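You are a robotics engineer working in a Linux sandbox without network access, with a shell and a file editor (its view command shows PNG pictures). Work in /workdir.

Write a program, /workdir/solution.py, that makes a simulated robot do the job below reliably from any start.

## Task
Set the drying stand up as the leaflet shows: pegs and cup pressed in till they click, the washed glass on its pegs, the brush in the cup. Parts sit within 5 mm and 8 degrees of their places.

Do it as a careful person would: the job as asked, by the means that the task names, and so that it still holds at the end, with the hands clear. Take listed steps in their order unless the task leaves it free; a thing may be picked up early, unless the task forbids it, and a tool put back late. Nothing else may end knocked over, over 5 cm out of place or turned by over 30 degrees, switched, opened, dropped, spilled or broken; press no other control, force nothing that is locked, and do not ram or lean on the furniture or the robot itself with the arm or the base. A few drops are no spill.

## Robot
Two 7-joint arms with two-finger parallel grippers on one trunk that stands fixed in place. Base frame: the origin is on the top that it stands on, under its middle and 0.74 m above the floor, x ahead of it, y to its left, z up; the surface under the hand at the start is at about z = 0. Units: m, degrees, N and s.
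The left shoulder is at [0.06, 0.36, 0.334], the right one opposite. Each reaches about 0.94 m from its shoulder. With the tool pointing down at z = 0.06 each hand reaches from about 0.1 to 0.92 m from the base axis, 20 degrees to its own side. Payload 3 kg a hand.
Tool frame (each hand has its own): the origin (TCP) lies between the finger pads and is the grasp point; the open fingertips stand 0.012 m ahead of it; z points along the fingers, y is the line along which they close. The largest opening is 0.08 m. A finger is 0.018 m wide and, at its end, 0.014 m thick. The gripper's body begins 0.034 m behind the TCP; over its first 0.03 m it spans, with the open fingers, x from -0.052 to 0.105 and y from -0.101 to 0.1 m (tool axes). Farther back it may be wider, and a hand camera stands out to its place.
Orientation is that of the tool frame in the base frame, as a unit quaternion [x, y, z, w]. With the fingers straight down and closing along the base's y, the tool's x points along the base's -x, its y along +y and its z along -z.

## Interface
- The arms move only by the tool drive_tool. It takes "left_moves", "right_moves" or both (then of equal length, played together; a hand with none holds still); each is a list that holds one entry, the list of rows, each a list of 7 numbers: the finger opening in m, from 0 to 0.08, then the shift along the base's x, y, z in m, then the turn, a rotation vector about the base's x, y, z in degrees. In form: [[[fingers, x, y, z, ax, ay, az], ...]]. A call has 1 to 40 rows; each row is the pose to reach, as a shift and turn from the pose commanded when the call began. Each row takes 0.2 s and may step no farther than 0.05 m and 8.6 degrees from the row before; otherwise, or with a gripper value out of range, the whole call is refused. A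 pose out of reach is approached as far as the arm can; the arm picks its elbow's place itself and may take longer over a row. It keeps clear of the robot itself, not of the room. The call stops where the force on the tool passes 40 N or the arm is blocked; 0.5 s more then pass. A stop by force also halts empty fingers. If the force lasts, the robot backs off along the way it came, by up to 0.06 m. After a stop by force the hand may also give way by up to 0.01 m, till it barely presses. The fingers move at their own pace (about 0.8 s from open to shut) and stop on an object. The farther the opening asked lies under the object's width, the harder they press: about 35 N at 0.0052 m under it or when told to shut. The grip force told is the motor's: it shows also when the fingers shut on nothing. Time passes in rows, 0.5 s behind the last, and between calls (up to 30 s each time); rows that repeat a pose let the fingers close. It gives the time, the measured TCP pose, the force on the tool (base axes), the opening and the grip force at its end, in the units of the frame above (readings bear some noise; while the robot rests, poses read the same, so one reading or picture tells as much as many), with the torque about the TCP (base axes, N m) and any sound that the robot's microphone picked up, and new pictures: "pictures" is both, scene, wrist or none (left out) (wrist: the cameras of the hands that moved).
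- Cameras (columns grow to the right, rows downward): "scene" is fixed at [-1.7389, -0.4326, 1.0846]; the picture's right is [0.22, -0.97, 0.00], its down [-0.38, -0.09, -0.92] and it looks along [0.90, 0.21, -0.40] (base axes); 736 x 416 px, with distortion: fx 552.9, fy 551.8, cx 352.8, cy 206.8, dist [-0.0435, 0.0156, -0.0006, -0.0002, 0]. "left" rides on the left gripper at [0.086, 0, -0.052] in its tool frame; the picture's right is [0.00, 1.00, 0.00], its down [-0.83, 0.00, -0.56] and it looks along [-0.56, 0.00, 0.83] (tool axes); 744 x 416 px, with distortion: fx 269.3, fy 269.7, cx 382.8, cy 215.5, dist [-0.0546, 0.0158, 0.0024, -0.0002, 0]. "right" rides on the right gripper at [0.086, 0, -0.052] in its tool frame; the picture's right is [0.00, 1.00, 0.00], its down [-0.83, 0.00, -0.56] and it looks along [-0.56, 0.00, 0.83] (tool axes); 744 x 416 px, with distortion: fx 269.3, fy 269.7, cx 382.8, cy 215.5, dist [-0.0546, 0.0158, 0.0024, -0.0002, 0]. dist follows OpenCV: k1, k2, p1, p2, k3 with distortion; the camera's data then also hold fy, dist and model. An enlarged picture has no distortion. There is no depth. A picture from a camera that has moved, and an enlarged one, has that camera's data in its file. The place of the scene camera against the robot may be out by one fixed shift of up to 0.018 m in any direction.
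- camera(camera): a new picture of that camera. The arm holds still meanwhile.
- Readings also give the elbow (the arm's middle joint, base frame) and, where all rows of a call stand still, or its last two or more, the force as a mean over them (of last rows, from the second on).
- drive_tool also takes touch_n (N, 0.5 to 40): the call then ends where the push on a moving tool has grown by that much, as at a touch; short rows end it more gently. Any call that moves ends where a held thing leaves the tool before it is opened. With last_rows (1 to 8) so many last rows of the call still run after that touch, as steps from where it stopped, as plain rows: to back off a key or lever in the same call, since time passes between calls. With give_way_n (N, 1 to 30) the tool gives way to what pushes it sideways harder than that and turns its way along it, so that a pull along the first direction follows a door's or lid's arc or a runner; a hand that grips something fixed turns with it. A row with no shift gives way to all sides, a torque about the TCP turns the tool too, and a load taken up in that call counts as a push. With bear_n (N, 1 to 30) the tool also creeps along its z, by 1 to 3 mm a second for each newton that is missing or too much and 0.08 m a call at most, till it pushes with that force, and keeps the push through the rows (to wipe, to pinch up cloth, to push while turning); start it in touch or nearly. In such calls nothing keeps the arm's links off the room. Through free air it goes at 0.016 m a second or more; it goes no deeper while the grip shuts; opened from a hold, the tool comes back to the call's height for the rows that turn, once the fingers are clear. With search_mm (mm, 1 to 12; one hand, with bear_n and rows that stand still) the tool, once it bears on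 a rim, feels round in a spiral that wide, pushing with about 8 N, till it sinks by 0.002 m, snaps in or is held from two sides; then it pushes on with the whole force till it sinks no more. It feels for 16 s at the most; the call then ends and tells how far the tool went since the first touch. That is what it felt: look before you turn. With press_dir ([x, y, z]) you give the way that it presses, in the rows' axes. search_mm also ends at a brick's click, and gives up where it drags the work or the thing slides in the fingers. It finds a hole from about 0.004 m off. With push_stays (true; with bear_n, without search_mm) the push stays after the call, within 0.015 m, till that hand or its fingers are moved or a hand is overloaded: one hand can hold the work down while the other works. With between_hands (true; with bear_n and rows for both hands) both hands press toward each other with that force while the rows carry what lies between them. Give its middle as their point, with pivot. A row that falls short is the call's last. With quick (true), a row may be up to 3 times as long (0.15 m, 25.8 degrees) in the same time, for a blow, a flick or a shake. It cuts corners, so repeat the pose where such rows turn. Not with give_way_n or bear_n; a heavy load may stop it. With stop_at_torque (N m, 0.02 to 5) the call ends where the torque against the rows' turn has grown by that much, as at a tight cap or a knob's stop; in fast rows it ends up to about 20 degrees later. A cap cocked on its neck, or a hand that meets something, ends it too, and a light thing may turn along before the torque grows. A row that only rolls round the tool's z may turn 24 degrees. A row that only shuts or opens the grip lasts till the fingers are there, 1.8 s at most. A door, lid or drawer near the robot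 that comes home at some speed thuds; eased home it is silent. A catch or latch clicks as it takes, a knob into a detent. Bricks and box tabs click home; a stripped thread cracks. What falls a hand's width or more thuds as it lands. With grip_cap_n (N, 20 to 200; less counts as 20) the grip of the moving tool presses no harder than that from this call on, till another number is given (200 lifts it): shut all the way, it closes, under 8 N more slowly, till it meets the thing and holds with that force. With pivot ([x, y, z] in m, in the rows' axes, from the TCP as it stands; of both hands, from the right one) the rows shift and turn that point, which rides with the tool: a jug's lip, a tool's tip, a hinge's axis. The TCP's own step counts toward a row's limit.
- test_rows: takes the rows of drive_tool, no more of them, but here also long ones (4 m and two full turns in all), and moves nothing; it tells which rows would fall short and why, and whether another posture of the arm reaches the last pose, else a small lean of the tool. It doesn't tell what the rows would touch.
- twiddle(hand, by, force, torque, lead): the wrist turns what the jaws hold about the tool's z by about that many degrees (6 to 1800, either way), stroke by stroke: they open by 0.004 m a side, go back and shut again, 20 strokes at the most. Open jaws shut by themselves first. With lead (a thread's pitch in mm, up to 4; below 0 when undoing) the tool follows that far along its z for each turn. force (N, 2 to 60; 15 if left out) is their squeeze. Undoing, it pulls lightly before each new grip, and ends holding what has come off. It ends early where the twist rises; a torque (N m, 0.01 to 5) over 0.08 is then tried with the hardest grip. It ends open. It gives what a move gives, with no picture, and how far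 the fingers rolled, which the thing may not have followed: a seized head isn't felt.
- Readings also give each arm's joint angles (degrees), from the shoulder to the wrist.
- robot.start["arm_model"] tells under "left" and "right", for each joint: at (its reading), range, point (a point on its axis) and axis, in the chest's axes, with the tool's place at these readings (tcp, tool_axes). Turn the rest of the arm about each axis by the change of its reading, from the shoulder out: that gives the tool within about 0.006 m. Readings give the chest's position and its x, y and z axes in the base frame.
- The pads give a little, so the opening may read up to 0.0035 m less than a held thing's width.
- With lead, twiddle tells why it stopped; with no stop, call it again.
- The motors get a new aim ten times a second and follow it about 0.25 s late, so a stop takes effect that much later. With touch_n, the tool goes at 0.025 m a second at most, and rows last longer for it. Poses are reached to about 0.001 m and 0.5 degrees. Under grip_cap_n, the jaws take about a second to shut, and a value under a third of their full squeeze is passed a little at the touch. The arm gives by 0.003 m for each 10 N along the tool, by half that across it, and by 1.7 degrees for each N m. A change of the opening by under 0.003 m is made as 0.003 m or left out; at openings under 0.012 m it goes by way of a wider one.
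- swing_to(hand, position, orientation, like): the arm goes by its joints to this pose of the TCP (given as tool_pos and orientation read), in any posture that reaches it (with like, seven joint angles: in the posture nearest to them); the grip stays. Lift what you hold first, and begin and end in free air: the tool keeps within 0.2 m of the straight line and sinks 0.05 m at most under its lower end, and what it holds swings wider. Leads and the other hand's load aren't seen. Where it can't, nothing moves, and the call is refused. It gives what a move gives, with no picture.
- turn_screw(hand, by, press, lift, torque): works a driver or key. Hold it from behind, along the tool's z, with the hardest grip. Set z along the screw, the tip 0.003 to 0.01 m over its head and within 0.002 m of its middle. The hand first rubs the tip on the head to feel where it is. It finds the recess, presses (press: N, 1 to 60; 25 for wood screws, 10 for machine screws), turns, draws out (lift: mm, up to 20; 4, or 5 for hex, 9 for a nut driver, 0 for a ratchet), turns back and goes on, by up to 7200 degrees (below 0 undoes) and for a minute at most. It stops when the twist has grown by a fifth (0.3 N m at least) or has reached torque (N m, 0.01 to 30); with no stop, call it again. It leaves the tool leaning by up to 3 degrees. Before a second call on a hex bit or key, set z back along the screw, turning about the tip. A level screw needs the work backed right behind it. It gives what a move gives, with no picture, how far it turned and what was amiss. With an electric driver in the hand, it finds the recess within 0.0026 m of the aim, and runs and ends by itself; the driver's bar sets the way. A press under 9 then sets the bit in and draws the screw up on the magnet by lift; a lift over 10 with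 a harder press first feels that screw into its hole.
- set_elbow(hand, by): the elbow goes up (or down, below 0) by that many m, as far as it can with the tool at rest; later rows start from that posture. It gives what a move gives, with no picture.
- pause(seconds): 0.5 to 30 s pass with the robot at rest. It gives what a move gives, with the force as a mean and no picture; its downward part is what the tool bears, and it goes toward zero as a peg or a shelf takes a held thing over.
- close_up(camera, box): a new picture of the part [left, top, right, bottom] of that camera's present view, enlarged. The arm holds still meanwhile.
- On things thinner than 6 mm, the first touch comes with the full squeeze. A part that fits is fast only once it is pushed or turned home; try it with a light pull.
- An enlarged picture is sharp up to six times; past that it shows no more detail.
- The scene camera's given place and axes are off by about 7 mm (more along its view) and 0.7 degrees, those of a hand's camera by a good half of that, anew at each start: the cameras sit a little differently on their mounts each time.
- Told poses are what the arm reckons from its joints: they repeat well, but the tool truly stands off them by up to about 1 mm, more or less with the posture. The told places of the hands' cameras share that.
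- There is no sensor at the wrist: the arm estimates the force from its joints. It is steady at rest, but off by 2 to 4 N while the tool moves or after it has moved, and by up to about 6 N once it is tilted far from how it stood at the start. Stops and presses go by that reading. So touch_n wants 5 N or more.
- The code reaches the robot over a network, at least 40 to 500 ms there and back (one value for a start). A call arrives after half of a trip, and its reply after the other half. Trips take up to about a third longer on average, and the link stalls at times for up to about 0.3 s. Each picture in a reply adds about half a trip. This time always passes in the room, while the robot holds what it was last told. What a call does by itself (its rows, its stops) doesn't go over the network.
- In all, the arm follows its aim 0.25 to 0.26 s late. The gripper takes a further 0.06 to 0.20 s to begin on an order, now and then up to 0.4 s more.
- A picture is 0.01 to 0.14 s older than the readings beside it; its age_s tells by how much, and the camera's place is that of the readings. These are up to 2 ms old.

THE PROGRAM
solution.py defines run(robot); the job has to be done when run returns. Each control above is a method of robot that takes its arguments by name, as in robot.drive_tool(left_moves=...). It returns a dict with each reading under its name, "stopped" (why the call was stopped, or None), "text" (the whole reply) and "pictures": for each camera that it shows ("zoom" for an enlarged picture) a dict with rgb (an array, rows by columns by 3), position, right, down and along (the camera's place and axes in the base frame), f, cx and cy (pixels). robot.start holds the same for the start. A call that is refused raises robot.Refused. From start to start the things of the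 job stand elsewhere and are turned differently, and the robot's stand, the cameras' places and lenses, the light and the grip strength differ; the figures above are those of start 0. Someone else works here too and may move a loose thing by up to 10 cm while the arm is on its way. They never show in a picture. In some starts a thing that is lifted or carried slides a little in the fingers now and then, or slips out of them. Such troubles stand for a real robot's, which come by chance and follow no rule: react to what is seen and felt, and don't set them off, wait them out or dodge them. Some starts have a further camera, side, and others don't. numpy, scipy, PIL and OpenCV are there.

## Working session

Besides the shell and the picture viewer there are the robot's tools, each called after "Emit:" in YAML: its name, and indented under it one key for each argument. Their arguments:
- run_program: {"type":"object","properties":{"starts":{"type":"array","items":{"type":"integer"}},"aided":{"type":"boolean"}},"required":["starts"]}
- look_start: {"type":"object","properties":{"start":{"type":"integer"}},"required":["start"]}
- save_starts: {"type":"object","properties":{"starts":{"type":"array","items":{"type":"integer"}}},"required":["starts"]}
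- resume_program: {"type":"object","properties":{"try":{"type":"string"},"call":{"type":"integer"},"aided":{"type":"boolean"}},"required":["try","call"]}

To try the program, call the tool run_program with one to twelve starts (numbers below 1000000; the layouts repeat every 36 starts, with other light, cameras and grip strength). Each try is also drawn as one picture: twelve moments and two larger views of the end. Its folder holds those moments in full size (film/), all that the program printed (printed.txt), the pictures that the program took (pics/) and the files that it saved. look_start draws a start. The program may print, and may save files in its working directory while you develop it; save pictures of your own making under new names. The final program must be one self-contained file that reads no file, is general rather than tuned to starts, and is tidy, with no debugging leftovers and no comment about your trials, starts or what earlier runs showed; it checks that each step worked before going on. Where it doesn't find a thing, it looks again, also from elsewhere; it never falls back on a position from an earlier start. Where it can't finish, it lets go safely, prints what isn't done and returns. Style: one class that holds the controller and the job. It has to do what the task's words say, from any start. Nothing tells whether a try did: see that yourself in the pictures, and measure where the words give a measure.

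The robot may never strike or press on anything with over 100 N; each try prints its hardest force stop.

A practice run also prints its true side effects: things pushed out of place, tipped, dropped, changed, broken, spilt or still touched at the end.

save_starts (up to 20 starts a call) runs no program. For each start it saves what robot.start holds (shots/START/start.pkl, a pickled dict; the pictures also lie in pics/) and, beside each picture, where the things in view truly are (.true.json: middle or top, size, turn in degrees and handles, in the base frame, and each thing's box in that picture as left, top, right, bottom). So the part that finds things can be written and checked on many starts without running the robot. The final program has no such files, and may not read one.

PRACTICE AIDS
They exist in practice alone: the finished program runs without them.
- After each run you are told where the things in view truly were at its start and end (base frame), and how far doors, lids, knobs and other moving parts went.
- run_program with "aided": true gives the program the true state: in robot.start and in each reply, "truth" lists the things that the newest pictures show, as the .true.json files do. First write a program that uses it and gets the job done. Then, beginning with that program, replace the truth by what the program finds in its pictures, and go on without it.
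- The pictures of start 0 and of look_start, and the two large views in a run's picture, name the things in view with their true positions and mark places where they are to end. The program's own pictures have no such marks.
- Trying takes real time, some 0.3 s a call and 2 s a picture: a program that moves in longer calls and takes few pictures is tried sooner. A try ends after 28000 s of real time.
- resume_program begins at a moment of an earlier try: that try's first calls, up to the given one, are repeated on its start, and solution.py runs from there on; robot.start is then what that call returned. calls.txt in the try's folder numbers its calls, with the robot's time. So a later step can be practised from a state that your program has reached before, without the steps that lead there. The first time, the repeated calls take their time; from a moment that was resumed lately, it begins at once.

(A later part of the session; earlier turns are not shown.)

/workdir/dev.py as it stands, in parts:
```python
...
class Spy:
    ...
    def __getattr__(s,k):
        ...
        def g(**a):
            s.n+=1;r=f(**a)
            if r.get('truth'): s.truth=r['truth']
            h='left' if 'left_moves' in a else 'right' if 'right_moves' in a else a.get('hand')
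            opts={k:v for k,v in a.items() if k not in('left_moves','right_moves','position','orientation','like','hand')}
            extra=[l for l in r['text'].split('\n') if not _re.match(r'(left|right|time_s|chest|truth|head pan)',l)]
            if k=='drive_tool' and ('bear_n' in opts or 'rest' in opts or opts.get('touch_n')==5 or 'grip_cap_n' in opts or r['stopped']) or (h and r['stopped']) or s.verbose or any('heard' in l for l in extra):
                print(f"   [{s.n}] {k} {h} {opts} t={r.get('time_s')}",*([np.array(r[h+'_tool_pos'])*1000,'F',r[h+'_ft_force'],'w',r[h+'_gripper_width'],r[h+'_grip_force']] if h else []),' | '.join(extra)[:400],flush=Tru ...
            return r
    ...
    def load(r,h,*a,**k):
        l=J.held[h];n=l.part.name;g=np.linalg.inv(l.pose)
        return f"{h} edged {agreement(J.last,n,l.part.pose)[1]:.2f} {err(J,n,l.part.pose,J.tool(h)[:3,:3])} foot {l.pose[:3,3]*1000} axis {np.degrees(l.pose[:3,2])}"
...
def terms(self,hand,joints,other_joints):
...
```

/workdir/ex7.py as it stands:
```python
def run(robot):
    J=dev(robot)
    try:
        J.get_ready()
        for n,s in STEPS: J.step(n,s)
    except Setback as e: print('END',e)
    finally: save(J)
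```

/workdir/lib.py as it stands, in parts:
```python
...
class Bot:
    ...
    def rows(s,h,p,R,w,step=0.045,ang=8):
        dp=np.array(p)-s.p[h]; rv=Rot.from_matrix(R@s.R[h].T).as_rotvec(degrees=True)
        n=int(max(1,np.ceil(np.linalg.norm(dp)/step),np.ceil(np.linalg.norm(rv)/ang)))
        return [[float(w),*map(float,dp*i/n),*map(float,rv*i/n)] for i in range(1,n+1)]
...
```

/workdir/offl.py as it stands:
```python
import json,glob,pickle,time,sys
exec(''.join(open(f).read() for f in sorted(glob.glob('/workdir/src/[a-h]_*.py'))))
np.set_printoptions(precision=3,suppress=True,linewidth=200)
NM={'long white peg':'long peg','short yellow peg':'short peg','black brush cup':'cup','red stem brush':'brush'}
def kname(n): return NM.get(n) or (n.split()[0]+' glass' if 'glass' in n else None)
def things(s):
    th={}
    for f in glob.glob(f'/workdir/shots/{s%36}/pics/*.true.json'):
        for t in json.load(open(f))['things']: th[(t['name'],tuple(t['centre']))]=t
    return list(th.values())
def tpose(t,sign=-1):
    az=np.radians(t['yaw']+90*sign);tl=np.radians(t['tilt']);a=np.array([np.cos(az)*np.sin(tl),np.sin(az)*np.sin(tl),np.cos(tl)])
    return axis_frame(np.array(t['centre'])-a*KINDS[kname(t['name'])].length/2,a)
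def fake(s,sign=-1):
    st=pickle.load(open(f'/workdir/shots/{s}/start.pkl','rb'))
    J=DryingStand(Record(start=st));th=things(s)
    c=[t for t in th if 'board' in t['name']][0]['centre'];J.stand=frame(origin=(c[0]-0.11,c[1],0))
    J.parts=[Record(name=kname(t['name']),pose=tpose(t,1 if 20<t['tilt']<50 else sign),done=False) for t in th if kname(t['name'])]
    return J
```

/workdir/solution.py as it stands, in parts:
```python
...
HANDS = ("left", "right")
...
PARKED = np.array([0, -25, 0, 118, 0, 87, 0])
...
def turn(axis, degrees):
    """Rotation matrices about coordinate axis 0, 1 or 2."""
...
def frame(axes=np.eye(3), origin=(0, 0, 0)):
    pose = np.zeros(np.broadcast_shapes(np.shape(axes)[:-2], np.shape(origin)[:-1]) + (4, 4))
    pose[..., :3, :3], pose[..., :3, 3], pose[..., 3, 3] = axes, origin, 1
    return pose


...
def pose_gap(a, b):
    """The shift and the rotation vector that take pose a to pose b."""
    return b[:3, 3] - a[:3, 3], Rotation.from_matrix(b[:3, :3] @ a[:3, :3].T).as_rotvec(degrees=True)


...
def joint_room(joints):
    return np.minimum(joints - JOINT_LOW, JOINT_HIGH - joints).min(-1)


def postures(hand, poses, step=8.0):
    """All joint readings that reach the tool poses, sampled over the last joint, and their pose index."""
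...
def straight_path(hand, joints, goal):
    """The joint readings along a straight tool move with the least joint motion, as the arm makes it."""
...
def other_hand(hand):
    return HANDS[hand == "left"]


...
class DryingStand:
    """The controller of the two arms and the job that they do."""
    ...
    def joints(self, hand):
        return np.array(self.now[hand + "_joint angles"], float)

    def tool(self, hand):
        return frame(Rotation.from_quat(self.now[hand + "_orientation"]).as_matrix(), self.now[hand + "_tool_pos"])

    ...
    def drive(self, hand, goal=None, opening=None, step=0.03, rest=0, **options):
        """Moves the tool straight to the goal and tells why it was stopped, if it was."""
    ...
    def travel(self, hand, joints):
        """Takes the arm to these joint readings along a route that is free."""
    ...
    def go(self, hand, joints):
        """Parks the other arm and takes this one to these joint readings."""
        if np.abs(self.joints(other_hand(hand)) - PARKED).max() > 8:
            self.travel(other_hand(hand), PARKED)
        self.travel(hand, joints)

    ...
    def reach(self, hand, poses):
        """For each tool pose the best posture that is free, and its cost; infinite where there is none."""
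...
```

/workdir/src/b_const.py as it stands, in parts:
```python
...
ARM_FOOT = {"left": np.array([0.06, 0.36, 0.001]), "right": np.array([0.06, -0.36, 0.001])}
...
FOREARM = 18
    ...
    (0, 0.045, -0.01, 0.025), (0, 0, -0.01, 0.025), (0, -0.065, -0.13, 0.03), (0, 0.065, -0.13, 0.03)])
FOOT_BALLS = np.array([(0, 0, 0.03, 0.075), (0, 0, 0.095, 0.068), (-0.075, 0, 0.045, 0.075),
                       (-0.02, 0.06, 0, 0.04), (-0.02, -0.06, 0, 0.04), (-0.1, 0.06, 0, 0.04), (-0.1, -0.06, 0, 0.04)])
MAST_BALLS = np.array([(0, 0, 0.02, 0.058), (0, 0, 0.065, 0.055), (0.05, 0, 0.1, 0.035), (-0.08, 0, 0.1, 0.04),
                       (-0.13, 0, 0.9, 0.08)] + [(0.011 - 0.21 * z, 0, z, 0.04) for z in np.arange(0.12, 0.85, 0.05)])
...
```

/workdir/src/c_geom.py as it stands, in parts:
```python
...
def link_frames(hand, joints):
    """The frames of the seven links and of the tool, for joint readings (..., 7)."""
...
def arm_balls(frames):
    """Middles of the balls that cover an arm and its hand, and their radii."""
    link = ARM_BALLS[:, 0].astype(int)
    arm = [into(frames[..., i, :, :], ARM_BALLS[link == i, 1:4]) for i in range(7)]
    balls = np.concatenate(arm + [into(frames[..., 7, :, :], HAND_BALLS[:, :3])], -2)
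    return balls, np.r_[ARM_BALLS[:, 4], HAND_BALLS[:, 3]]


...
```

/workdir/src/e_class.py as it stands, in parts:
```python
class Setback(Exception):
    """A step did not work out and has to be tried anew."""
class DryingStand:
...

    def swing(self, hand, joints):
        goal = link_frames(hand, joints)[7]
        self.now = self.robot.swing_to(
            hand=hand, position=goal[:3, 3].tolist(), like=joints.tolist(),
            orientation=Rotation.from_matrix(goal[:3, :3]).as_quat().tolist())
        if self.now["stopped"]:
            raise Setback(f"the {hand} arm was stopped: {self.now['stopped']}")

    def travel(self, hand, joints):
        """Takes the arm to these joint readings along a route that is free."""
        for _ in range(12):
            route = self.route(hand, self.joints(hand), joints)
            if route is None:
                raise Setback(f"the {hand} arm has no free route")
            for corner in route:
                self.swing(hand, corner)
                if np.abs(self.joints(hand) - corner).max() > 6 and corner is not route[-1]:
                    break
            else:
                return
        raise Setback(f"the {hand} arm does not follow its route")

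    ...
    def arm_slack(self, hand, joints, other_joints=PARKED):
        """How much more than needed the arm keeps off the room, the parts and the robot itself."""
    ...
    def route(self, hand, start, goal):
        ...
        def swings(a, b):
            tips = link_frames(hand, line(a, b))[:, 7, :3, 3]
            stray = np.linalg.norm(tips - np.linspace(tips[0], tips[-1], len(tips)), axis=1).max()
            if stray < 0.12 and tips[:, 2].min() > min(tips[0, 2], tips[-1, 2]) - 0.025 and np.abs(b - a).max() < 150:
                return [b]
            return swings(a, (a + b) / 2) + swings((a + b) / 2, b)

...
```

Emit:
resume_program:
  try: "012_start2"
  call: 213

```text
start 2: the program ran to its end; ended at 444 s after 26 calls; force stops 0; side effects: none; picture: runs/015_start2/film.png
truly, at the start (base frame, m): green glass downstem middle [0.25, -0.237, 0.057], turned -1.0 degrees; blue glass mouth tube middle [0.358, -0.222, 0.054], turned -30.0 degrees; orange glass bowl middle [0.515, -0.35, 0.035], turned -115.0 degrees; purple glass reducer middle [0.45, -0.388, 0.012], turned -2.0 degrees; pink glass bowl middle [0.224, -0.31, 0.034], turned -17.0 degrees; red stem brush middle [0.275, -0.188, 0.075], turned -90.0 degrees; long white peg middle [0.453, 0.166, 0.024], turned 23.0 degrees; long white peg middle [0.484, 0.046, 0.026], turned 65.0 degrees; short yellow peg middle [0.344, 0.377, 0.014], turned -81.0 degrees; short yellow peg middle [0.253, 0.361, 0.03], turned -118.0 degrees; short yellow peg middle [0.206, 0.273, 0.019], turned 93.0 degrees; black brush cup middle [0.411, 0.394, 0.013], turned -102.0 degrees; drying stand leaflet middle [0.622, 0.002, 0.144], turned -90.0 degrees; blue work board middle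 [0.465, 0.002, 0.021], turned -90.0 degrees; slate drying base middle [0.355, 0.002, 0.021], turned -90.0 degrees
truly, at the end (base frame, m): green glass downstem middle [0.25, -0.237, 0.057], turned -1.0 degrees; blue glass mouth tube middle [0.358, -0.222, 0.054], turned -30.0 degrees; orange glass bowl middle [0.515, -0.35, 0.035], turned -115.0 degrees; purple glass reducer middle [0.45, -0.388, 0.012], turned -2.0 degrees; pink glass bowl middle [0.224, -0.31, 0.034], turned -17.0 degrees; red stem brush middle [0.275, -0.188, 0.075], turned -90.0 degrees; long white peg middle [0.389, -0.074, 0.066], turned 93.0 degrees; long white peg middle [0.389, 0.077, 0.066], turned 15.0 degrees; short yellow peg middle [0.344, 0.377, 0.014], turned -81.0 degrees; short yellow peg middle [0.321, 0.076, 0.048], turned -135.0 degrees; short yellow peg middle [0.321, 0.001, 0.048], turned 90.0 degrees; black brush cup middle [0.389, 0.001, 0.049], turned -136.0 degrees; yellow plug middle [0.327, 0.748, 0.018], turned 148.0 degrees; slate drying base middle [0.355, 0.001, 0.021], turned -90.0 degrees; teal drip catcher middle [0.377, 0.314, -0.303], turned -90.0 degrees; blue work board middle [0.465, 0.002, 0.021], turned -90.0 degrees
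no  [-113.1   23.6   90.9  167.8  -44.    27.5 -155.4] [176.2 226.8 249.8  59.4 161.1]
ok  [ 138.2    5.8 -138.6  169.3   29.    23.  -205. ] [ 130.     6.8 -129.5  169.    32.2   24.1 -207.5] [172.9 226.8 249.8  76.6 161.1]
ok  [   3.9   -4.8   -7.8  170.1   17.3   21.2 -197. ] [   3.4   -4.6   -7.1  170.1   17.8   20.9 -197.6] [176.2 226.8 249.8  86.7 161.1]
ok  [  36.7   -6.6  -44.2  170.5    5.4   20.4 -189. ] [  36.4   -6.6  -43.8  170.5    5.7   20.3 -189.4] [176.2 226.8 249.8  61.5 161.1]
ok  [-128.4    9.4  117.2  170.5   -6.4   20.4 -181. ] [-123.8   11.2  110.6  170.3  -13.3   21.  -176.4] [176.2 226.8 249.8  57.  161.1]
ok  [  59.4  -12.7  -74.2  170.1  -18.2   21.3 -173. ] [  59.   -12.7  -73.8  170.2  -18.9   21.  -172.4] [176.2 226.8 249.8  53.5 161.1]
ok  [-116.    16.9   97.7  169.2  -30.    23.2 -165. ] [-114.1   19.3   94.2  168.6  -35.3   24.8 -161.5] [176.2 226.8 249.8  53.7 161.1]
ok  [  66.6  -22.3  -88.1  168.1  -41.7   26.6 -157. ] [  66.3  -22.4  -88.2  168.2  -42.3   26.3 -156.7] [176.2 226.8 249.8  58.1 161.1]
no  [  67.6  -30.1  -92.3  166.6  -53.5   32.3 -149. ] [176.2 226.8 249.8  65.4 161.1]
no  [  67.2  -43.   -95.1  164.9  -66.1   43.1 -141. ] [176.2 226.8 249.8  74.5 161.1]
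ok  0.2 [ -12.9   -0.3   48.4  143.7    5.3   52.4 -144. ] [   6.7   -0.2   28.8  143.7    5.2   52.2 -144. ]
ok  0.30000000000000004 [ -25.4    2.7   53.7  146.7   -0.9   49.3 -145.4] [ -20.9    2.5   49.4  146.8   -0.7   49.1 -145.7]
ok  0.4000000000000001 [ -37.9    5.7   59.   149.7   -7.    46.2 -146.8] [ -36.4    5.5   57.6  149.8   -6.9   46.  -147.1]
ok  0.5000000000000001 [ -50.5    8.7   64.4  152.8  -13.2   43.  -148.2] [ -48.7    8.2   62.8  152.7  -12.4   42.9 -148.9]
ok  0.6000000000000001 [ -63.    11.6   69.7  155.8  -19.4   39.9 -149.7] [ -62.5   11.5   69.3  155.7  -19.3   39.9 -149.6]
ok  0.7000000000000002 [ -75.5   14.6   75.   158.8  -25.5   36.8 -151.1] [ -75.5   14.9   75.   158.6  -26.2   37.2 -150.4]
ok  0.8000000000000003 [ -88.    17.6   80.3  161.8  -31.7   33.7 -152.5] [ -88.2   18.8   80.   161.6  -33.5   34.4 -151.2]
ok  0.9000000000000001 [-100.6   20.6   85.6  164.8  -37.8   30.6 -154. ] [-100.7   20.7   85.7  164.9  -38.5   30.5 -153.5]
ok  1.0000000000000002 [-113.1   23.6   90.9  167.8  -44.    27.5 -155.4] [-112.7   24.5   90.3  167.6  -45.5   28.3 -154.3]
```

```bash
cd /workdir; cat runs/015*/printed.txt | cut -c1-200
```

```text
no  [-113.1   23.6   90.9  167.8  -44.    27.5 -155.4] [176.2 226.8 249.8  59.4 161.1]
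ok  [ 138.2    5.8 -138.6  169.3   29.    23.  -205. ] [ 130.     6.8 -129.5  169.    32.2   24.1 -207.5] [172.9 226.8 249.8  76.6 161.1]
ok  [   3.9   -4.8   -7.8  170.1   17.3   21.2 -197. ] [   3.4   -4.6   -7.1  170.1   17.8   20.9 -197.6] [176.2 226.8 249.8  86.7 161.1]
ok  [  36.7   -6.6  -44.2  170.5    5.4   20.4 -189. ] [  36.4   -6.6  -43.8  170.5    5.7   20.3 -189.4] [176.2 226.8 249.8  61.5 161.1]
ok  [-128.4    9.4  117.2  170.5   -6.4   20.4 -181. ] [-123.8   11.2  110.6  170.3  -13.3   21.  -176.4] [176.2 226.8 249.8  57.  161.1]
ok  [  59.4  -12.7  -74.2  170.1  -18.2   21.3 -173. ] [  59.   -12.7  -73.8  170.2  -18.9   21.  -172.4] [176.2 226.8 249.8  53.5 161.1]
ok  [-116.    16.9   97.7  169.2  -30.    23.2 -165. ] [-114.1   19.3   94.2  168.6  -35.3   24.8 -161.5] [176.2 226.8 249.8  53.7 161.1]
ok  [  66.6  -22.3  -88.1  168.1  -41.7   26.6 -157. ] [  66.3  -22.4  -88.2  168.2  -42.3   26.3 -156.7] [176.2 226.8 249.8  58.1 161.1]
no  [  67.6  -30.1  -92.3  166.6  -53.5   32.3 -149. ] [176.2 226.8 249.8  65.4 161.1]
no  [  67.2  -43.   -95.1  164.9  -66.1   43.1 -141. ] [176.2 226.8 249.8  74.5 161.1]
ok  0.2 [ -12.9   -0.3   48.4  143.7    5.3   52.4 -144. ] [   6.7   -0.2   28.8  143.7    5.2   52.2 -144. ]
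ok  0.30000000000000004 [ -25.4    2.7   53.7  146.7   -0.9   49.3 -145.4] [ -20.9    2.5   49.4  146.8   -0.7   49.1 -145.7]
ok  0.4000000000000001 [ -37.9    5.7   59.   149.7   -7.    46.2 -146.8] [ -36.4    5.5   57.6  149.8   -6.9   46.  -147.1]
ok  0.5000000000000001 [ -50.5    8.7   64.4  152.8  -13.2   43.  -148.2] [ -48.7    8.2   62.8  152.7  -12.4   42.9 -148.9]
ok  0.6000000000000001 [ -63.    11.6   69.7  155.8  -19.4   39.9 -149.7] [ -62.5   11.5   69.3  155.7  -19.3   39.9 -149.6]
ok  0.7000000000000002 [ -75.5   14.6   75.   158.8  -25.5   36.8 -151.1] [ -75.5   14.9   75.   158.6  -26.2   37.2 -150.4]
ok  0.8000000000000003 [ -88.    17.6   80.3  161.8  -31.7   33.7 -152.5] [ -88.2   18.8   80.   161.6  -33.5   34.4 -151.2]
ok  0.9000000000000001 [-100.6   20.6   85.6  164.8  -37.8   30.6 -154. ] [-100.7   20.7   85.7  164.9  -38.5   30.5 -153.5]
ok  1.0000000000000002 [-113.1   23.6   90.9  167.8  -44.    27.5 -155.4] [-112.7   24.5   90.3  167.6  -45.5   28.3 -154.3]
```

```bash
cd /workdir; cat > ex9.py <<'E'
def run(robot):
    J=DryingStand(robot);rng=np.random.default_rng(int(abs(J.tool('left')[0,3])*1e4));out=[]
    for h in HANDS: J.drive(h,opening=0.03)
    J.travel('right',PARKED);J.travel('left',PARKED)
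    for h,sg in (('right',1),('left',-1)):
      for home in ((0.3,sg*0.1,0.2),(0.33,-sg*0.2,0.2)):
        g=frame(turn(1,180),home);c,q=J.reach(h,g[None]);J.go(h,q[0]);q0=J.joints(h);oj=J.joints(other_hand(h));n=0
        while n<130:
            p=np.array([rng.uniform(0.02,0.3),home[1]+rng.uniform(-0.25,0.3)*(sg if home[1]*sg>0 else -sg),rng.uniform(0.02,0.14)])
            g=frame(Rotation.from_rotvec(np.r_[rng.normal(0,17,2),0],degrees=True).as_matrix()@turn(2,rng.uniform(-130,130))@turn(1,180),p)
            qs,_=postures(h,g[None],20)
            if not len(qs): continue
            qq=qs[np.abs(qs-q0).sum(1).argmin()]
            if not -15<terms(J,h,qq[None],oj).min()<70: continue
            path=straight_path(h,q0,g)
            if path is None or joint_room(path).min()<5: continue
            T=terms(J,h,path,oj)
            if not -10<T[-1].min()<60 or T.min()<T[-1].min()-1: continue
            sh,sp=pose_gap(J.tool(h),g)
            txt=robot.test_rows(**{h+'_moves':[[[0.03,*sh,*sp]]]})['text'];n+=1
            out.append(dict(hand=h,q=path[-1],oj=oj,g=g,T=T[-1],txt=txt))
      J.travel(h,PARKED)
    pickle.dump(out,open('probe.pkl','wb'))
E
cat src/[a-h]_*.py dev.py ex9.py > solution.py
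```

```text
(no output)
```

Emit:
run_program:
  starts: [1,0]
  aided: true

```text
start 1: the program ran to its end; ended at 317 s after 530 calls; force stops 0; side effects: none; picture: runs/016_start1/film.png
truly, at the start (base frame, m): green glass downstem middle [0.447, -0.293, 0.057], turned 121.0 degrees; blue glass mouth tube middle [0.495, -0.128, 0.054], turned -96.0 degrees; orange glass bowl middle [0.383, -0.252, 0.035], turned 100.0 degrees; purple glass reducer middle [0.161, -0.219, 0.012], turned 92.0 degrees; pink glass bowl middle [0.217, -0.195, 0.034], turned 91.0 degrees; red stem brush middle [0.275, -0.188, 0.075], turned -90.0 degrees; long white peg middle [0.447, 0.233, 0.024], turned 106.0 degrees; long white peg middle [0.402, 0.31, 0.024], turned -145.0 degrees; short yellow peg middle [0.332, 0.262, 0.03], turned -86.0 degrees; short yellow peg middle [0.149, 0.186, 0.024], turned 87.0 degrees; short yellow peg middle [0.468, 0.391, 0.019], turned -169.0 degrees; black brush cup middle [0.219, 0.291, 0.024], turned 100.0 degrees; drying stand leaflet middle [0.622, 0.002, 0.144], turned -90.0 degrees; blue work board middle [0.465, 0.002, 0.021], turned -90.0 degrees; slate drying base middle [0.355, 0.002, 0.021], turned -90.0 degrees
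truly, at the end (base frame, m): green glass downstem middle [0.447, -0.293, 0.057], turned 121.0 degrees; blue glass mouth tube middle [0.495, -0.128, 0.054], turned -96.0 degrees; orange glass bowl middle [0.383, -0.252, 0.035], turned 100.0 degrees; purple glass reducer middle [0.161, -0.219, 0.012], turned 92.0 degrees; pink glass bowl middle [0.217, -0.195, 0.034], turned 91.0 degrees; red stem brush middle [0.275, -0.188, 0.075], turned -90.0 degrees; long white peg middle [0.447, 0.233, 0.024], turned 106.0 degrees; long white peg middle [0.402, 0.31, 0.024], turned -145.0 degrees; short yellow peg middle [0.332, 0.262, 0.03], turned -86.0 degrees; short yellow peg middle [0.149, 0.186, 0.024], turned 87.0 degrees; short yellow peg middle [0.468, 0.391, 0.019], turned -169.0 degrees; black brush cup middle [0.219, 0.291, 0.024], turned 100.0 degrees

start 0: the program ran to its end; ended at 167 s after 530 calls; force stops 0; side effects: none; picture: runs/016_start0/film.png
truly, at the start (base frame, m): green glass downstem middle [0.391, -0.246, 0.057], turned 154.0 degrees; blue glass mouth tube middle [0.443, -0.285, 0.054], turned -130.0 degrees; orange glass bowl middle [0.281, -0.226, 0.035], turned -143.0 degrees; purple glass reducer middle [0.355, -0.181, 0.036], turned 125.0 degrees; pink glass bowl middle [0.322, -0.103, 0.034], turned -130.0 degrees; red stem brush middle [0.225, -0.138, 0.075], turned -90.0 degrees; long white peg middle [0.258, 0.292, 0.024], turned -178.0 degrees; short yellow peg middle [0.158, 0.169, 0.03], turned -96.0 degrees; short yellow peg middle [0.177, 0.066, 0.03], turned -85.0 degrees; short yellow peg middle [0.426, 0.44, 0.019], turned -25.0 degrees; black brush cup middle [0.133, 0.213, 0.013], turned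 19.0 degrees; drying stand leaflet middle [0.572, 0.052, 0.144], turned -90.0 degrees; blue work board middle [0.415, 0.052, 0.021], turned -90.0 degrees; slate drying base middle [0.305, 0.052, 0.021], turned -90.0 degrees
truly, at the end (base frame, m): green glass downstem middle [0.391, -0.246, 0.057], turned 154.0 degrees; blue glass mouth tube middle [0.443, -0.285, 0.054], turned -130.0 degrees; orange glass bowl middle [0.281, -0.226, 0.035], turned -143.0 degrees; purple glass reducer middle [0.355, -0.181, 0.036], turned 125.0 degrees; pink glass bowl middle [0.322, -0.103, 0.034], turned -130.0 degrees; red stem brush middle [0.225, -0.138, 0.075], turned -90.0 degrees; long white peg middle [0.258, 0.292, 0.024], turned -178.0 degrees; short yellow peg middle [0.158, 0.169, 0.03], turned -96.0 degrees; short yellow peg middle [0.177, 0.066, 0.03], turned -85.0 degrees; short yellow peg middle [0.426, 0.44, 0.019], turned -25.0 degrees; black brush cup middle [0.133, 0.213, 0.013], turned 19.0 degrees
```

```bash
cd /workdir; cat > t_probe.py <<'E'
from offl import *
import re,collections
P=pickle.load(open('runs/016_start1/probe.pkl','rb'))
print(collections.Counter(re.sub(r'[-\d.]+','#',p['txt'])[:110] for p in P).most_common(12))
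for s in (1,0):
  P=pickle.load(open(f'runs/016_start{s}/probe.pkl','rb'));rows=[]
  for p in P:
    h=p['hand'];b,r=arm_balls(link_frames(h,p['q']));ob,orr=arm_balls(link_frames(other_hand(h),p['oj']))
    sets={'mast':(MAST_BALLS[:,:3],MAST_BALLS[:,3]),'ofoot':(FOOT_BALLS[:,:3]+ARM_FOOT[other_hand(h)],FOOT_BALLS[:,3]),'foot':(FOOT_BALLS[:,:3]+ARM_FOOT[h],FOOT_BALLS[:,3]),'other':(ob,orr),'own':(b[:10],r[:10])}
    best=[]
    for k,(c,cr) in sets.items():
        lo=FOREARM+2 if k=='own' else 8
        G=np.linalg.norm(b[lo:,None]-c,axis=-1)-r[lo:,None]-cr;i,j=np.unravel_index(G.argmin(),G.shape);best.append((G.min()*1000,k,i+lo,j))
    best.sort();ok='in reach' in p['txt'] and 'short' not in p['txt']
    rows.append((best[0][1],best[0][0],ok,best[0][2],best[0][3],best[1][0]))
  for k in sets:
    R=[x for x in rows if x[0]==k];print(s,k,len(R))
    for lo in range(-10,60,5): print(f'{lo}:{sum(x[2] for x in R if lo<=x[1]<lo+5)}/{sum(1 for x in R if lo<=x[1]<lo+5)}',end=' ')
    print('\n  worst',[(round(x[1]),int(x[3]),int(x[4])) for x in sorted(R,key=lambda x:-x[1]) if not x[2]][:10])
E
python3 t_probe.py
```

```text
[('every row is in reach', 468), ("right hand would fall short: row # (row #: the arm would meet the robot's body; short by # m and # degrees; no", 24), ("left hand would fall short: row # (row #: the arm would meet the robot's body; short by # m and # degrees; no ", 16), ('left hand would fall short: row # (row #: the arm would meet the other arm; short by # m and # degrees; no cle', 8), ('right hand would fall short: row # (row #: the arm would meet the other arm; short by # m and # degrees; no cl', 3), ("left hand would fall short: row # (row #: the arm would meet the robot's body; short by # m and # degrees; ano", 1)]
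1 mast 352
-10:23/24 -5:33/33 0:35/35 5:27/27 10:28/28 15:32/32 20:32/32 25:17/17 30:19/19 35:26/26 40:20/20 45:18/18 50:30/30 55:11/11 
  worst [(-6, 28, 5)]
1 ofoot 34
-10:0/5 -5:0/2 0:0/5 5:0/1 10:0/3 15:0/2 20:0/1 25:3/3 30:2/2 35:2/2 40:1/1 45:3/3 50:2/2 55:2/2 
  worst [(23, 31, 1), (19, 28, 1), (17, 28, 1), (14, 32, 1), (12, 28, 1), (10, 35, 0), (9, 31, 1), (4, 35, 0), (4, 28, 1), (3, 31, 1)]
1 foot 0
-10:0/0 -5:0/0 0:0/0 5:0/0 10:0/0 15:0/0 20:0/0 25:0/0 30:0/0 35:0/0 40:0/0 45:0/0 50:0/0 55:0/0 
  worst []
1 other 101
-10:1/4 -5:3/10 0:5/15 5:5/9 10:3/6 15:5/7 20:1/1 25:6/9 30:7/7 35:13/13 40:8/8 45:3/3 50:8/8 55:1/1 
  worst [(30, 33, 0), (29, 32, 0), (27, 22, 4), (18, 33, 1), (16, 28, 0), (12, 31, 0), (10, 25, 4), (10, 28, 0), (8, 32, 2), (8, 25, 4)]
1 own 33
-10:1/1 -5:2/2 0:3/3 5:1/1 10:5/5 15:4/4 20:4/4 25:0/0 30:3/3 35:2/2 40:2/2 45:3/3 50:2/2 55:1/1 
  worst []
0 mast 364
-10:30/32 -5:43/44 0:21/21 5:30/30 10:30/30 15:28/28 20:36/36 25:24/24 30:24/24 35:22/22 40:27/27 45:15/15 50:18/18 55:13/13 
  worst [(-5, 18, 11), (-5, 22, 8), (-5, 18, 12)]
0 ofoot 41
-10:0/4 -5:0/4 0:0/3 5:0/3 10:0/4 15:0/1 20:0/2 25:4/5 30:1/3 35:1/1 40:3/3 45:4/4 50:2/2 55:2/2 
  worst [(31, 28, 1), (31, 32, 1), (25, 28, 1), (24, 28, 1), (20, 33, 1), (17, 35, 1), (15, 28, 1), (14, 28, 1), (12, 28, 1), (10, 28, 1)]
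0 foot 0
-10:0/0 -5:0/0 0:0/0 5:0/0 10:0/0 15:0/0 20:0/0 25:0/0 30:0/0 35:0/0 40:0/0 45:0/0 50:0/0 55:0/0 
  worst []
0 other 79
-10:0/6 -5:1/6 0:0/3 5:3/5 10:4/8 15:7/7 20:7/7 25:6/8 30:6/8 35:4/5 40:7/7 45:2/2 50:2/2 55:5/5 
  worst [(38, 28, 0), (33, 25, 4), (31, 31, 0), (30, 32, 0), (26, 25, 6), (14, 25, 6), (13, 28, 0), (13, 25, 6), (11, 32, 0), (8, 22, 4)]
0 own 36
-10:3/3 -5:2/2 0:4/4 5:3/3 10:3/3 15:3/3 20:2/2 25:1/1 30:5/5 35:2/2 40:2/2 45:2/2 50:2/2 55:2/2 
  worst []
```

```bash
cd /workdir; cat > t_probe2.py <<'E'
from offl import *
P=sum([pickle.load(open(f'runs/016_start{s}/probe.pkl','rb')) for s in (0,1)],[])
J=fake(1);J.stand=None;J.room_distance=lambda p:np.ones(p.shape[:-1])
ok=np.array(['short' not in p['txt'] for p in P]);base=np.array([J.arm_slack(p['hand'],p['q'][None],p['oj'])[0] for p in P])
B=[arm_balls(link_frames(p['hand'],p['q'])) for p in P];r=B[0][1][8:];B=np.array([b[0][8:]-ARM_FOOT[other_hand(p['hand'])] for b,p in zip(B,P)])
print('false ok',((base>0)&~ok).sum(),'false no',((base<=0)&ok).sum())
res=[]
for x in (0,0.01,-0.01,-0.02):
 for z in np.arange(0.1,0.2,0.01):
  for R in np.arange(0.06,0.1,0.0025):
    s=np.minimum(base,(np.linalg.norm(B-(x,0,z),axis=-1)-r).min(1)-R-0.012)
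    res.append((((s>0)&~ok).sum()*2+((s<=0)&ok&(base>0)).sum(),((s>0)&~ok).sum(),((s<=0)&ok&(base>0)).sum(),x,round(z,3),round(R,4)))
for x in sorted(res)[:8]: print(x)
_,_,_,x,z,R=sorted(res)[0];s=np.minimum(base,(np.linalg.norm(B-(x,0,z),axis=-1)-r).min(1)-R-0.012)
for i in np.flatnonzero((s>0)&~ok): print(P[i]['hand'],P[i]['g'][:3,3],round(s[i]*1000),P[i]['T'],P[i]['txt'][40:120])
E
python3 t_probe2.py
```

```text
false ok 20 false no 323
(np.int64(9), np.int64(3), np.int64(3), 0, np.float64(0.13), np.float64(0.085))
(np.int64(11), np.int64(1), np.int64(9), 0, np.float64(0.12), np.float64(0.0875))
(np.int64(11), np.int64(5), np.int64(1), 0, np.float64(0.14), np.float64(0.0825))
(np.int64(12), np.int64(3), np.int64(6), -0.01, np.float64(0.13), np.float64(0.0925))
(np.int64(12), np.int64(4), np.int64(4), 0, np.float64(0.14), np.float64(0.085))
(np.int64(12), np.int64(4), np.int64(4), 0.01, np.float64(0.14), np.float64(0.0775))
(np.int64(12), np.int64(5), np.int64(2), 0, np.float64(0.13), np.float64(0.0825))
(np.int64(13), np.int64(0), np.int64(13), 0.01, np.float64(0.12), np.float64(0.085))
left [ 0.274 -0.39   0.092] 8 [ 41.627  32.698  48.418 346.632 160.621] : the arm would meet the other arm; short by 0.069 m and 16.0 degrees; no clear 
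left [ 0.29  -0.381  0.091] 2 [ 31.342  41.379  42.532 356.511 168.411] : the arm would meet the robot's body; short by 0.032 m and 11.0 degrees; no cle
left [ 0.101 -0.187  0.072] 1 [ 38.023  75.579  37.928 235.569 166.763] : the arm would meet the robot's body; short by 0.007 m and 1.0 degrees; no clea
```

```bash
cd /workdir; python3 - <<'E'
s=open('src/b_const.py').read()
s=s.replace("(0, 0, 0.03, 0.075), (0, 0, 0.095, 0.068), (-0.075, 0, 0.045, 0.075),","(0, 0, 0.03, 0.075), (0, 0, 0.125, 0.088), (-0.075, 0, 0.045, 0.075),")
open('src/b_const.py','w').write(s)
s=open('src/e_class.py').read()
a=s.index('    def swing(');b=s.index('    def travel(')
s=s[:a]+'''    def swing(self, hand, joints):
        """Swings the arm to these joint readings, in two halves where it finds no way in one."""
        start, goal = self.joints(hand), link_frames(hand, joints)[7]
        try:
            self.now = self.robot.swing_to(
                hand=hand, position=goal[:3, 3].tolist(), like=joints.tolist(),
                orientation=Rotation.from_matrix(goal[:3, :3]).as_quat().tolist())
        except self.robot.Refused as refusal:
            if np.abs(joints - start).max() < 12:
                raise Setback(f"the {hand} arm cannot go on: {refusal}") from refusal
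            self.swing(hand, (start + joints) / 2)
            self.swing(hand, joints)
        if self.now["stopped"]:
            raise Setback(f"the {hand} arm was stopped: {self.now['stopped']}")

'''+s[b:]
s=s.replace("np.abs(b - a).max() < 150:","np.abs(b - a)[:6].max() < 80:")
open('src/e_class.py','w').write(s)
s=open('dev.py').read()
s=s.replace("s.n+=1;r=f(**a)","""s.n+=1
            try: r=f(**a)
            except s.Refused as e: print(f'   [{s.n}] REFUSED {k} {e}',np.array(a.get('like',[])),flush=True);raise""")
open('dev.py','w').write(s)
E
cat src/[a-h]_*.py dev.py ex7.py > solution.py; python3 -c "import solution"
```

```text
(no output)
```

Emit:
run_program:
  starts: [1,2,4]
  aided: true

```text
start 1: the program ran to its end; ended at 619 s after 333 calls; force stops 0; side effects: none; picture: runs/017_start1/film.png
truly, at the start (base frame, m): green glass downstem middle [0.447, -0.293, 0.057], turned 121.0 degrees; blue glass mouth tube middle [0.495, -0.128, 0.054], turned -96.0 degrees; orange glass bowl middle [0.383, -0.252, 0.035], turned 100.0 degrees; purple glass reducer middle [0.161, -0.219, 0.012], turned 92.0 degrees; pink glass bowl middle [0.217, -0.195, 0.034], turned 91.0 degrees; red stem brush middle [0.275, -0.188, 0.075], turned -90.0 degrees; long white peg middle [0.447, 0.233, 0.024], turned 106.0 degrees; long white peg middle [0.402, 0.31, 0.024], turned -145.0 degrees; short yellow peg middle [0.332, 0.262, 0.03], turned -86.0 degrees; short yellow peg middle [0.149, 0.186, 0.024], turned 87.0 degrees; short yellow peg middle [0.468, 0.391, 0.019], turned -169.0 degrees; black brush cup middle [0.219, 0.291, 0.024], turned 100.0 degrees; drying stand leaflet middle [0.622, 0.002, 0.144], turned -90.0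 degrees; blue work board middle [0.465, 0.002, 0.021], turned -90.0 degrees; slate drying base middle [0.355, 0.002, 0.021], turned -90.0 degrees
truly, at the end (base frame, m): green glass downstem middle [0.389, 0.077, 0.087], turned -165.0 degrees; blue glass mouth tube middle [0.389, -0.073, 0.084], turned -52.0 degrees; orange glass bowl middle [0.322, 0.077, 0.065], turned 176.0 degrees; purple glass reducer middle [0.32, 0.002, 0.066], turned 173.0 degrees; pink glass bowl middle [0.322, -0.072, 0.064], turned -104.0 degrees; red stem brush middle [0.388, 0.002, 0.099], turned -31.0 degrees; long white peg middle [0.389, 0.077, 0.066], turned 13.0 degrees; long white peg middle [0.389, -0.073, 0.066], turned 131.0 degrees; short yellow peg middle [0.321, 0.077, 0.048], turned 150.0 degrees; short yellow peg middle [0.321, -0.073, 0.048], turned -136.0 degrees; short yellow peg middle [0.321, 0.002, 0.048], turned 134.0 degrees; black brush cup middle [0.389, 0.002, 0.048], turned 30.0 degrees; slate drying base middle [0.355, 0.002, 0.021], turned -90.0 degrees; blue work board middle [0.465, 0.002, 0.021], turned -90.0 degrees; drying stand leaflet middle [0.622, 0.002, 0.144], turned -90.0 degrees
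lass 4 cpu 56
[278] take left final=False w=0.025 h=0.014 lean=-90 cost=8.8 open=0.041 at [ 186.3 -217.7   11. ]
[282] close_on left like 0.84 err [-0.4  0.  -0.9] tilt 89.4/90
   [285] drive_tool left {'grip_cap_n': 20} t=534.1 [ 171.  -216.8   19.7] F [0.5, 2.0, 0.1] w 0.0234 16.1 
[287]   check_load left edged 0.97 err [-0.7  0.7  0.2] tilt 90.6/91 foot [14.4  0.8  8.6] axis [-57.3  -0.2   1.1]
[287] hand_over 
[292]   check_load left edged 0.88 err [-0.3  0.2  0.2] tilt 75.0/75 foot [14.   0.3  8.2] axis [-57.3  -0.3   1. ]
[293] close_on right like 0.13 err [0.5 0.2 0.2] tilt 75.4/75
   [296] drive_tool right {'grip_cap_n': 20} t=557.8 [336.7 -98.1 151.3] F [1.0, -2.6, -1.5] w 0.0138 18.2 
[299]   check_load right edged 0.95 err [-0.7 -0.3  0.4] tilt 74.7/75 foot [-0.6 -0.4 43.7] axis [ -1.    0.3 -57.3]
[299] put right [321.5   1.9  41. ]
[305]   check_load right edged 0.96 err [-0.3 -0.4 -0.5] tilt 1.5/0 foot [-0.9 -0.8 42.8] axis [  0.5   0.2 -57.3]
[307]   check_load right edged 0.97 err [ 1.9  0.1 -1.7] tilt 1.9/1 foot [ 0.5 -0.1 41.8] axis [  2.3   0.1 -57.3]
   [309] drive_tool right {'touch_n': 5} t=579.8 [323.5   3.   90.8] F [-0.4, -1.4, 1.6] w 0.0138 18.1 stopped in row 2 (right hand): the force on the tool changed by as much as was asked; the commanded pose now lies on the row's line, as far along as the tool got
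[312]   put like 0.48 fit-place [-1.9 -0.7  2.6] place err [ 1.5 -0.1  0. ] tilt 0.0/0
[312] step ===== pink glass 5 cpu 61
[312] take left final=True w=0.0145 h=0.040 lean=0 cost=0.4 open=0.030 at [ 217.3 -195.2   10.5]
[318] close_on left like 0.83 err [-0.2 -0.6 -1. ] tilt 0.5/0
   [321] drive_tool left {'grip_cap_n': 20} t=601.1 [ 216.6 -195.9   50.1] F [-0.4, 0.6, 0.1] w 0.0142 17.1 
[323]   check_load left edged 0.95 err [-0.2 -0.2  0.2] tilt 0.4/0 foot [ 1.   0.3 39.8] axis [  0.5  -0.1 -57.3]
[323] put left [321.5 -73.1  41. ]
[326]   check_load left edged 0.94 err [-0.1  0.3  0.2] tilt 0.5/1 foot [ 1.  -0.2 38.8] axis [  0.2  -0.1 -57.3]
[328]   check_load left edged 0.94 err [ 0.3 -0.2 -0.4] tilt 0.5/0 foot [ 0.9 -0.4 38.7] axis [  0.6  -0.2 -57.3]
   [330] drive_tool left {'touch_n': 5} t=615.5 [322.6 -71.9  80.1] F [0.6, -0.8, 1.8] w 0.0142 16.7 stopped in row 2 (left hand): the force on the tool changed by as much as was asked; the commanded pose now lies on the row's line, as far along as the tool got
[333]   put like 0.15 fit-place [0.6 0.1 0.6] place err [-0.5 -1.1 -0.5] tilt 0.0/0
cpu 63 MB 277 views 86 calls 333

start 2: the program ran to its end; ended at 526 s after 309 calls; force stops 0; side effects: none; picture: runs/017_start2/film.png
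truly, at the start (base frame, m): green glass downstem middle [0.25, -0.237, 0.057], turned -1.0 degrees; blue glass mouth tube middle [0.358, -0.222, 0.054], turned -30.0 degrees; orange glass bowl middle [0.515, -0.35, 0.035], turned -115.0 degrees; purple glass reducer middle [0.45, -0.388, 0.012], turned -2.0 degrees; pink glass bowl middle [0.224, -0.31, 0.034], turned -17.0 degrees; red stem brush middle [0.275, -0.188, 0.075], turned -90.0 degrees; long white peg middle [0.453, 0.166, 0.024], turned 23.0 degrees; long white peg middle [0.484, 0.046, 0.026], turned 65.0 degrees; short yellow peg middle [0.344, 0.377, 0.014], turned -81.0 degrees; short yellow peg middle [0.253, 0.361, 0.03], turned -118.0 degrees; short yellow peg middle [0.206, 0.273, 0.019], turned 93.0 degrees; black brush cup middle [0.411, 0.394, 0.013], turned -102.0 degrees; drying stand leaflet middle [0.622, 0.002, 0.144], turned -90.0 degrees; blue work board middle [0.465, 0.002, 0.021], turned -90.0 degrees; slate drying base middle [0.355, 0.002, 0.021], turned -90.0 degrees
truly, at the end (base frame, m): green glass downstem middle [0.391, 0.077, 0.087], turned -6.0 degrees; blue glass mouth tube middle [0.389, -0.073, 0.084], turned 13.0 degrees; orange glass bowl middle [0.515, -0.35, 0.035], turned -116.0 degrees; purple glass reducer middle [0.45, -0.388, 0.012], turned -2.0 degrees; pink glass bowl middle [0.224, -0.31, 0.034], turned -17.0 degrees; red stem brush middle [0.388, 0.001, 0.099], turned -46.0 degrees; long white peg middle [0.389, -0.073, 0.066], turned 31.0 degrees; long white peg middle [0.389, 0.077, 0.066], turned 62.0 degrees; short yellow peg middle [0.321, -0.073, 0.048], turned -107.0 degrees; short yellow peg middle [0.321, 0.077, 0.048], turned 62.0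 degrees; short yellow peg middle [0.321, 0.002, 0.048], turned 89.0 degrees; black brush cup middle [0.389, 0.002, 0.048], turned -135.0 degrees; drying stand leaflet middle [0.622, 0.002, 0.144], turned -90.0 degrees; blue work board middle [0.465, 0.002, 0.021], turned -90.0 degrees; slate drying base middle [0.355, 0.002, 0.021], turned -90.0 degrees
l got
[269]   put like 0.90 fit-place [2.  1.  2.2] place err [-1.7 -0.8  0. ] tilt 0.0/0
[269] step ===== blue glass 2 cpu 59
[269] take left final=True w=0.018 h=0.081 lean=0 cost=0.4 open=0.034 at [ 356.  -223.3   10.9]
[272] close_on left like 0.70 err [-1.3 -0.1 -0.3] tilt 0.9/0
   [275] drive_tool left {'grip_cap_n': 20} t=476.1 [ 357.7 -221.3   92. ] F [-1.2, 1.6, -0.9] w 0.017 17.2 
[277]   check_load left edged 0.88 err [ 0.2 -0.7 -0. ] tilt 0.8/0 foot [ 0.7 -1.1 80.6] axis [ -0.4  -0.1 -57.3]
[277] put left [388.2 -73.8  41. ]
[280]   check_load left edged 0.89 err [ 0.4 -1.4  0.2] tilt 0.3/1 foot [ 1.1 -1.  80.6] axis [ -0.6   0.1 -57.3]
[282]   check_load left edged 0.90 err [ 0.2 -0.3  0.2] tilt 0.1/0 foot [ 1.4 -0.7 80.5] axis [ -0.7  -0.  -57.3]
   [284] drive_tool left {'touch_n': 5} t=488.3 [388.8 -75.4 121.8] F [-0.2, 0.7, 1.1] w 0.017 16.8 stopped in row 3 (left hand): the force on the tool changed by as much as was asked; the commanded pose now lies on the row's line, as far along as the tool got
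[287]   put like 0.90 fit-place [0.5 0.7 0.1] place err [-0.8 -0.8 -0. ] tilt 0.0/0
[287] step ===== brush 1 cpu 63
[287] take left final=True w=0.014 h=0.110 lean=0 cost=0.3 open=0.030 at [ 272.5 -189.    10.7]
[290] close_on left like 0.69 err [-0.8 -0.1 -0.7] tilt 0.5/0
   [293] drive_tool left {'grip_cap_n': 200} t=501.6 [ 273.3 -188.1  121.1] F [-1.2, 2.9, 0.1] w 0.0116 42.7 
[295]   check_load left edged 0.90 err [-0.9 -0.3  1.1] tilt 0.7/0 foot [ -1.1   0.1 111. ] axis [  1.2  -0.5 -57.3]
[295] put left [388.7   1.2  35. ]
[298]   check_load left edged 0.91 err [ 0.6 -0.7  0.5] tilt 0.5/1 foot [  0.5  -0.2 110.2] axis [  0.8  -0.3 -57.3]
[300]   check_load left edged 0.94 err [ 1.5 -0.6 -0.9] tilt 1.0/0 foot [  0.6   0.  108.9] axis [  1.8  -0.3 -57.3]
   [302] drive_tool left {'touch_n': 5} t=513.2 [389.1  -2.9 145.4] F [-0.6, 1.8, 2.2] w 0.0112 42.3 stopped in row 2 (left hand): the force on the tool changed by as much as was asked; the commanded pose now lies on the row's line, as far along as the tool got
[305]   put like 0.72 fit-place [-0.5  2.8  2.6] place err [ 0.7  0.2 -0.5] tilt 0.0/0
[305] step ===== orange glass 3 cpu 65
[305] take right final=True w=0.0145 h=0.043 lean=0 cost=0.3 open=0.030 at [ 513.1 -351.7   12.5]
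[309]  SETBACK in take the orange glass is no longer where it was
[309]  SETBACK in step the orange glass is no longer where it was
END the orange glass is no longer where it was
cpu 67 MB 285 views 87 calls 309

start 4: the program ran to its end; ended at 142 s after 73 calls; force stops 0; side effects: none; picture: runs/017_start4/film.png
truly, at the start (base frame, m): green glass downstem middle [0.476, -0.443, 0.057], turned 103.0 degrees; blue glass mouth tube middle [0.21, -0.406, 0.054], turned 155.0 degrees; orange glass bowl middle [0.265, -0.363, 0.035], turned 62.0 degrees; purple glass reducer middle [0.299, -0.446, 0.036], turned 62.0 degrees; pink glass bowl middle [0.394, -0.3, 0.034], turned -24.0 degrees; red stem brush middle [0.275, -0.288, 0.075], turned -90.0 degrees; long white peg middle [0.474, -0.032, 0.024], turned -175.0 degrees; long white peg middle [0.476, 0.028, 0.024], turned -147.0 degrees; short yellow peg middle [0.383, 0.159, 0.03], turned -134.0 degrees; short yellow peg middle [0.241, 0.313, 0.024], turned 54.0 degrees; short yellow peg middle [0.149, -0.148, 0.014], turned -12.0 degrees; black brush cup middle [0.315, 0.242, 0.024], turned -127.0 degrees; drying stand leaflet middle [0.622, -0.098, 0.144], turned -90.0 degrees; blue work board middle [0.465, -0.098, 0.021], turned -90.0 degrees; slate drying base middle [0.355, -0.098, 0.021], turned -90.0 degrees
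truly, at the end (base frame, m): green glass downstem middle [0.476, -0.443, 0.057], turned 103.0 degrees; blue glass mouth tube middle [0.21, -0.406, 0.054], turned 155.0 degrees; orange glass bowl middle [0.265, -0.363, 0.035], turned 62.0 degrees; purple glass reducer middle [0.299, -0.446, 0.036], turned 62.0 degrees; pink glass bowl middle [0.394, -0.3, 0.034], turned -24.0 degrees; red stem brush middle [0.275, -0.288, 0.075], turned -90.0 degrees; long white peg middle [0.474, -0.037, 0.024], turned -175.0 degrees; long white peg middle [0.391, -0.023, 0.066], turned 103.0 degrees; short yellow peg middle [0.383, 0.159, 0.03], turned -134.0 degrees; short yellow peg middle [0.241, 0.313, 0.024], turned 54.0 degrees; short yellow peg middle [0.149, -0.148, 0.014], turned -12.0 degrees; black brush cup middle [0.315, 0.242, 0.024], turned -127.0 degrees; drying stand leaflet middle [0.622, -0.098, 0.144], turned -90.0 degrees; blue work board middle [0.465, -0.098, 0.021], turned -90.0 degrees; slate drying base middle [0.355, -0.098, 0.021], turned -90.0 degrees
02
   [37] drive_tool right {'grip_cap_n': 200} t=74.1 [491.1   8.3  47.8] F [-0.8, 1.2, 0.0] w 0.0091 35.3 
[39]   check_load right edged 0.81 err [ 0.2 -0.6  0.7] tilt 101.0/101 foot [  0.5 -17.5  18.9] axis [ 0.  57.3 -0.9]
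[39] hand_over 
[44]   check_load right edged 0.82 err [-0.  -1.6  0.4] tilt 75.4/75 foot [ -0.2 -17.7  18.7] axis [ 0.2 57.3 -0.7]
[45] close_on left like 0.09 err [-1.4 -1.2 -0.2] tilt 75.3/75
   [48] drive_tool left {'grip_cap_n': 200} t=97.0 [350.2 125.2 159. ] F [2.6, -2.5, 3.6] w 0.0063 35.0 
[51]   check_load left edged 0.71 err [-0.8 -0.4  1.6] tilt 75.8/75 foot [18.5 -0.6 72.7] axis [-14.7  -0.  -55.4]
[51] put left [388.8 -23.4  18. ]
[55]   check_load left edged 0.92 err [-1.2  0.2  1.2] tilt 0.7/0 foot [19.  -0.2 72.2] axis [-15.4   0.1 -55.2]
[57]   check_load left edged 0.89 err [-1.3  0.3  1. ] tilt 0.3/0 foot [18.3 -0.1 72.2] axis [-15.1  -0.  -55.3]
   [59] drive_tool left {'bear_n': 30, 'search_mm': 4, 'press_dir': [0, 0, -1]} t=115.4 [392.4 -23.4  93. ] F [-0.9, -0.5, 1.3] w 0.0063 35.0 the left tool went since the first touch: [0.002, 0.0002, -0.0118] | heard: snap | stopped in row 4 (left hand): it sank and bears again, or is held from two sides; the commanded pose is now the measured one
[62]   put like 0.95 fit-place [-0.7  0.1  0.7] place err [-2.2 -0.4 -1. ] tilt 0.0/2
[62] step ===== long peg 2 cpu 19
[62] take right final=False w=0.01 h=0.018 lean=90 cost=5.4 open=0.026 at [477.6 -78.3  33.8]
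[66] close_on right like 0.77 err [ 0.6 -0.9 -0. ] tilt 102.1/102
   [69] drive_tool right {'grip_cap_n': 200} t=136.3 [474.  -57.5  48.5] F [-0.5, 1.9, 2.2] w 0.0091 34.9 
[71]   check_load right edged 0.89 err [0.4 1.9 0.1] tilt 100.9/101 foot [-0.1 17.9 19.8] axis [ -0.1 -57.3  -1.3]
[71] hand_over 
   [72] swing_to right {} t=140.8 [474.5 -56.9 163.9] F [-1.1, 2.2, -0.9] w 0.0038 0.0 heard: thud
   [73] swing_to right {} t=141.5 [474.2 -57.4 163.2] F [-0.1, 2.2, -1.0] w 0.0 26.4 stopped (right hand): the held thing left the tool; the commanded pose is now the measured one
[73]  SETBACK in hand_over the right arm was stopped: stopped (right hand): the held thing left the tool; the commanded pose is now the measured one
[73]  SETBACK in step the right arm was stopped: stopped (right hand): the held thing left the tool; the commanded pose is now the measured one
END the right arm was stopped: stopped (right hand): the held thing left the tool; the commanded pose is now the measured one
cpu 22 MB 219 views 21 calls 73
```

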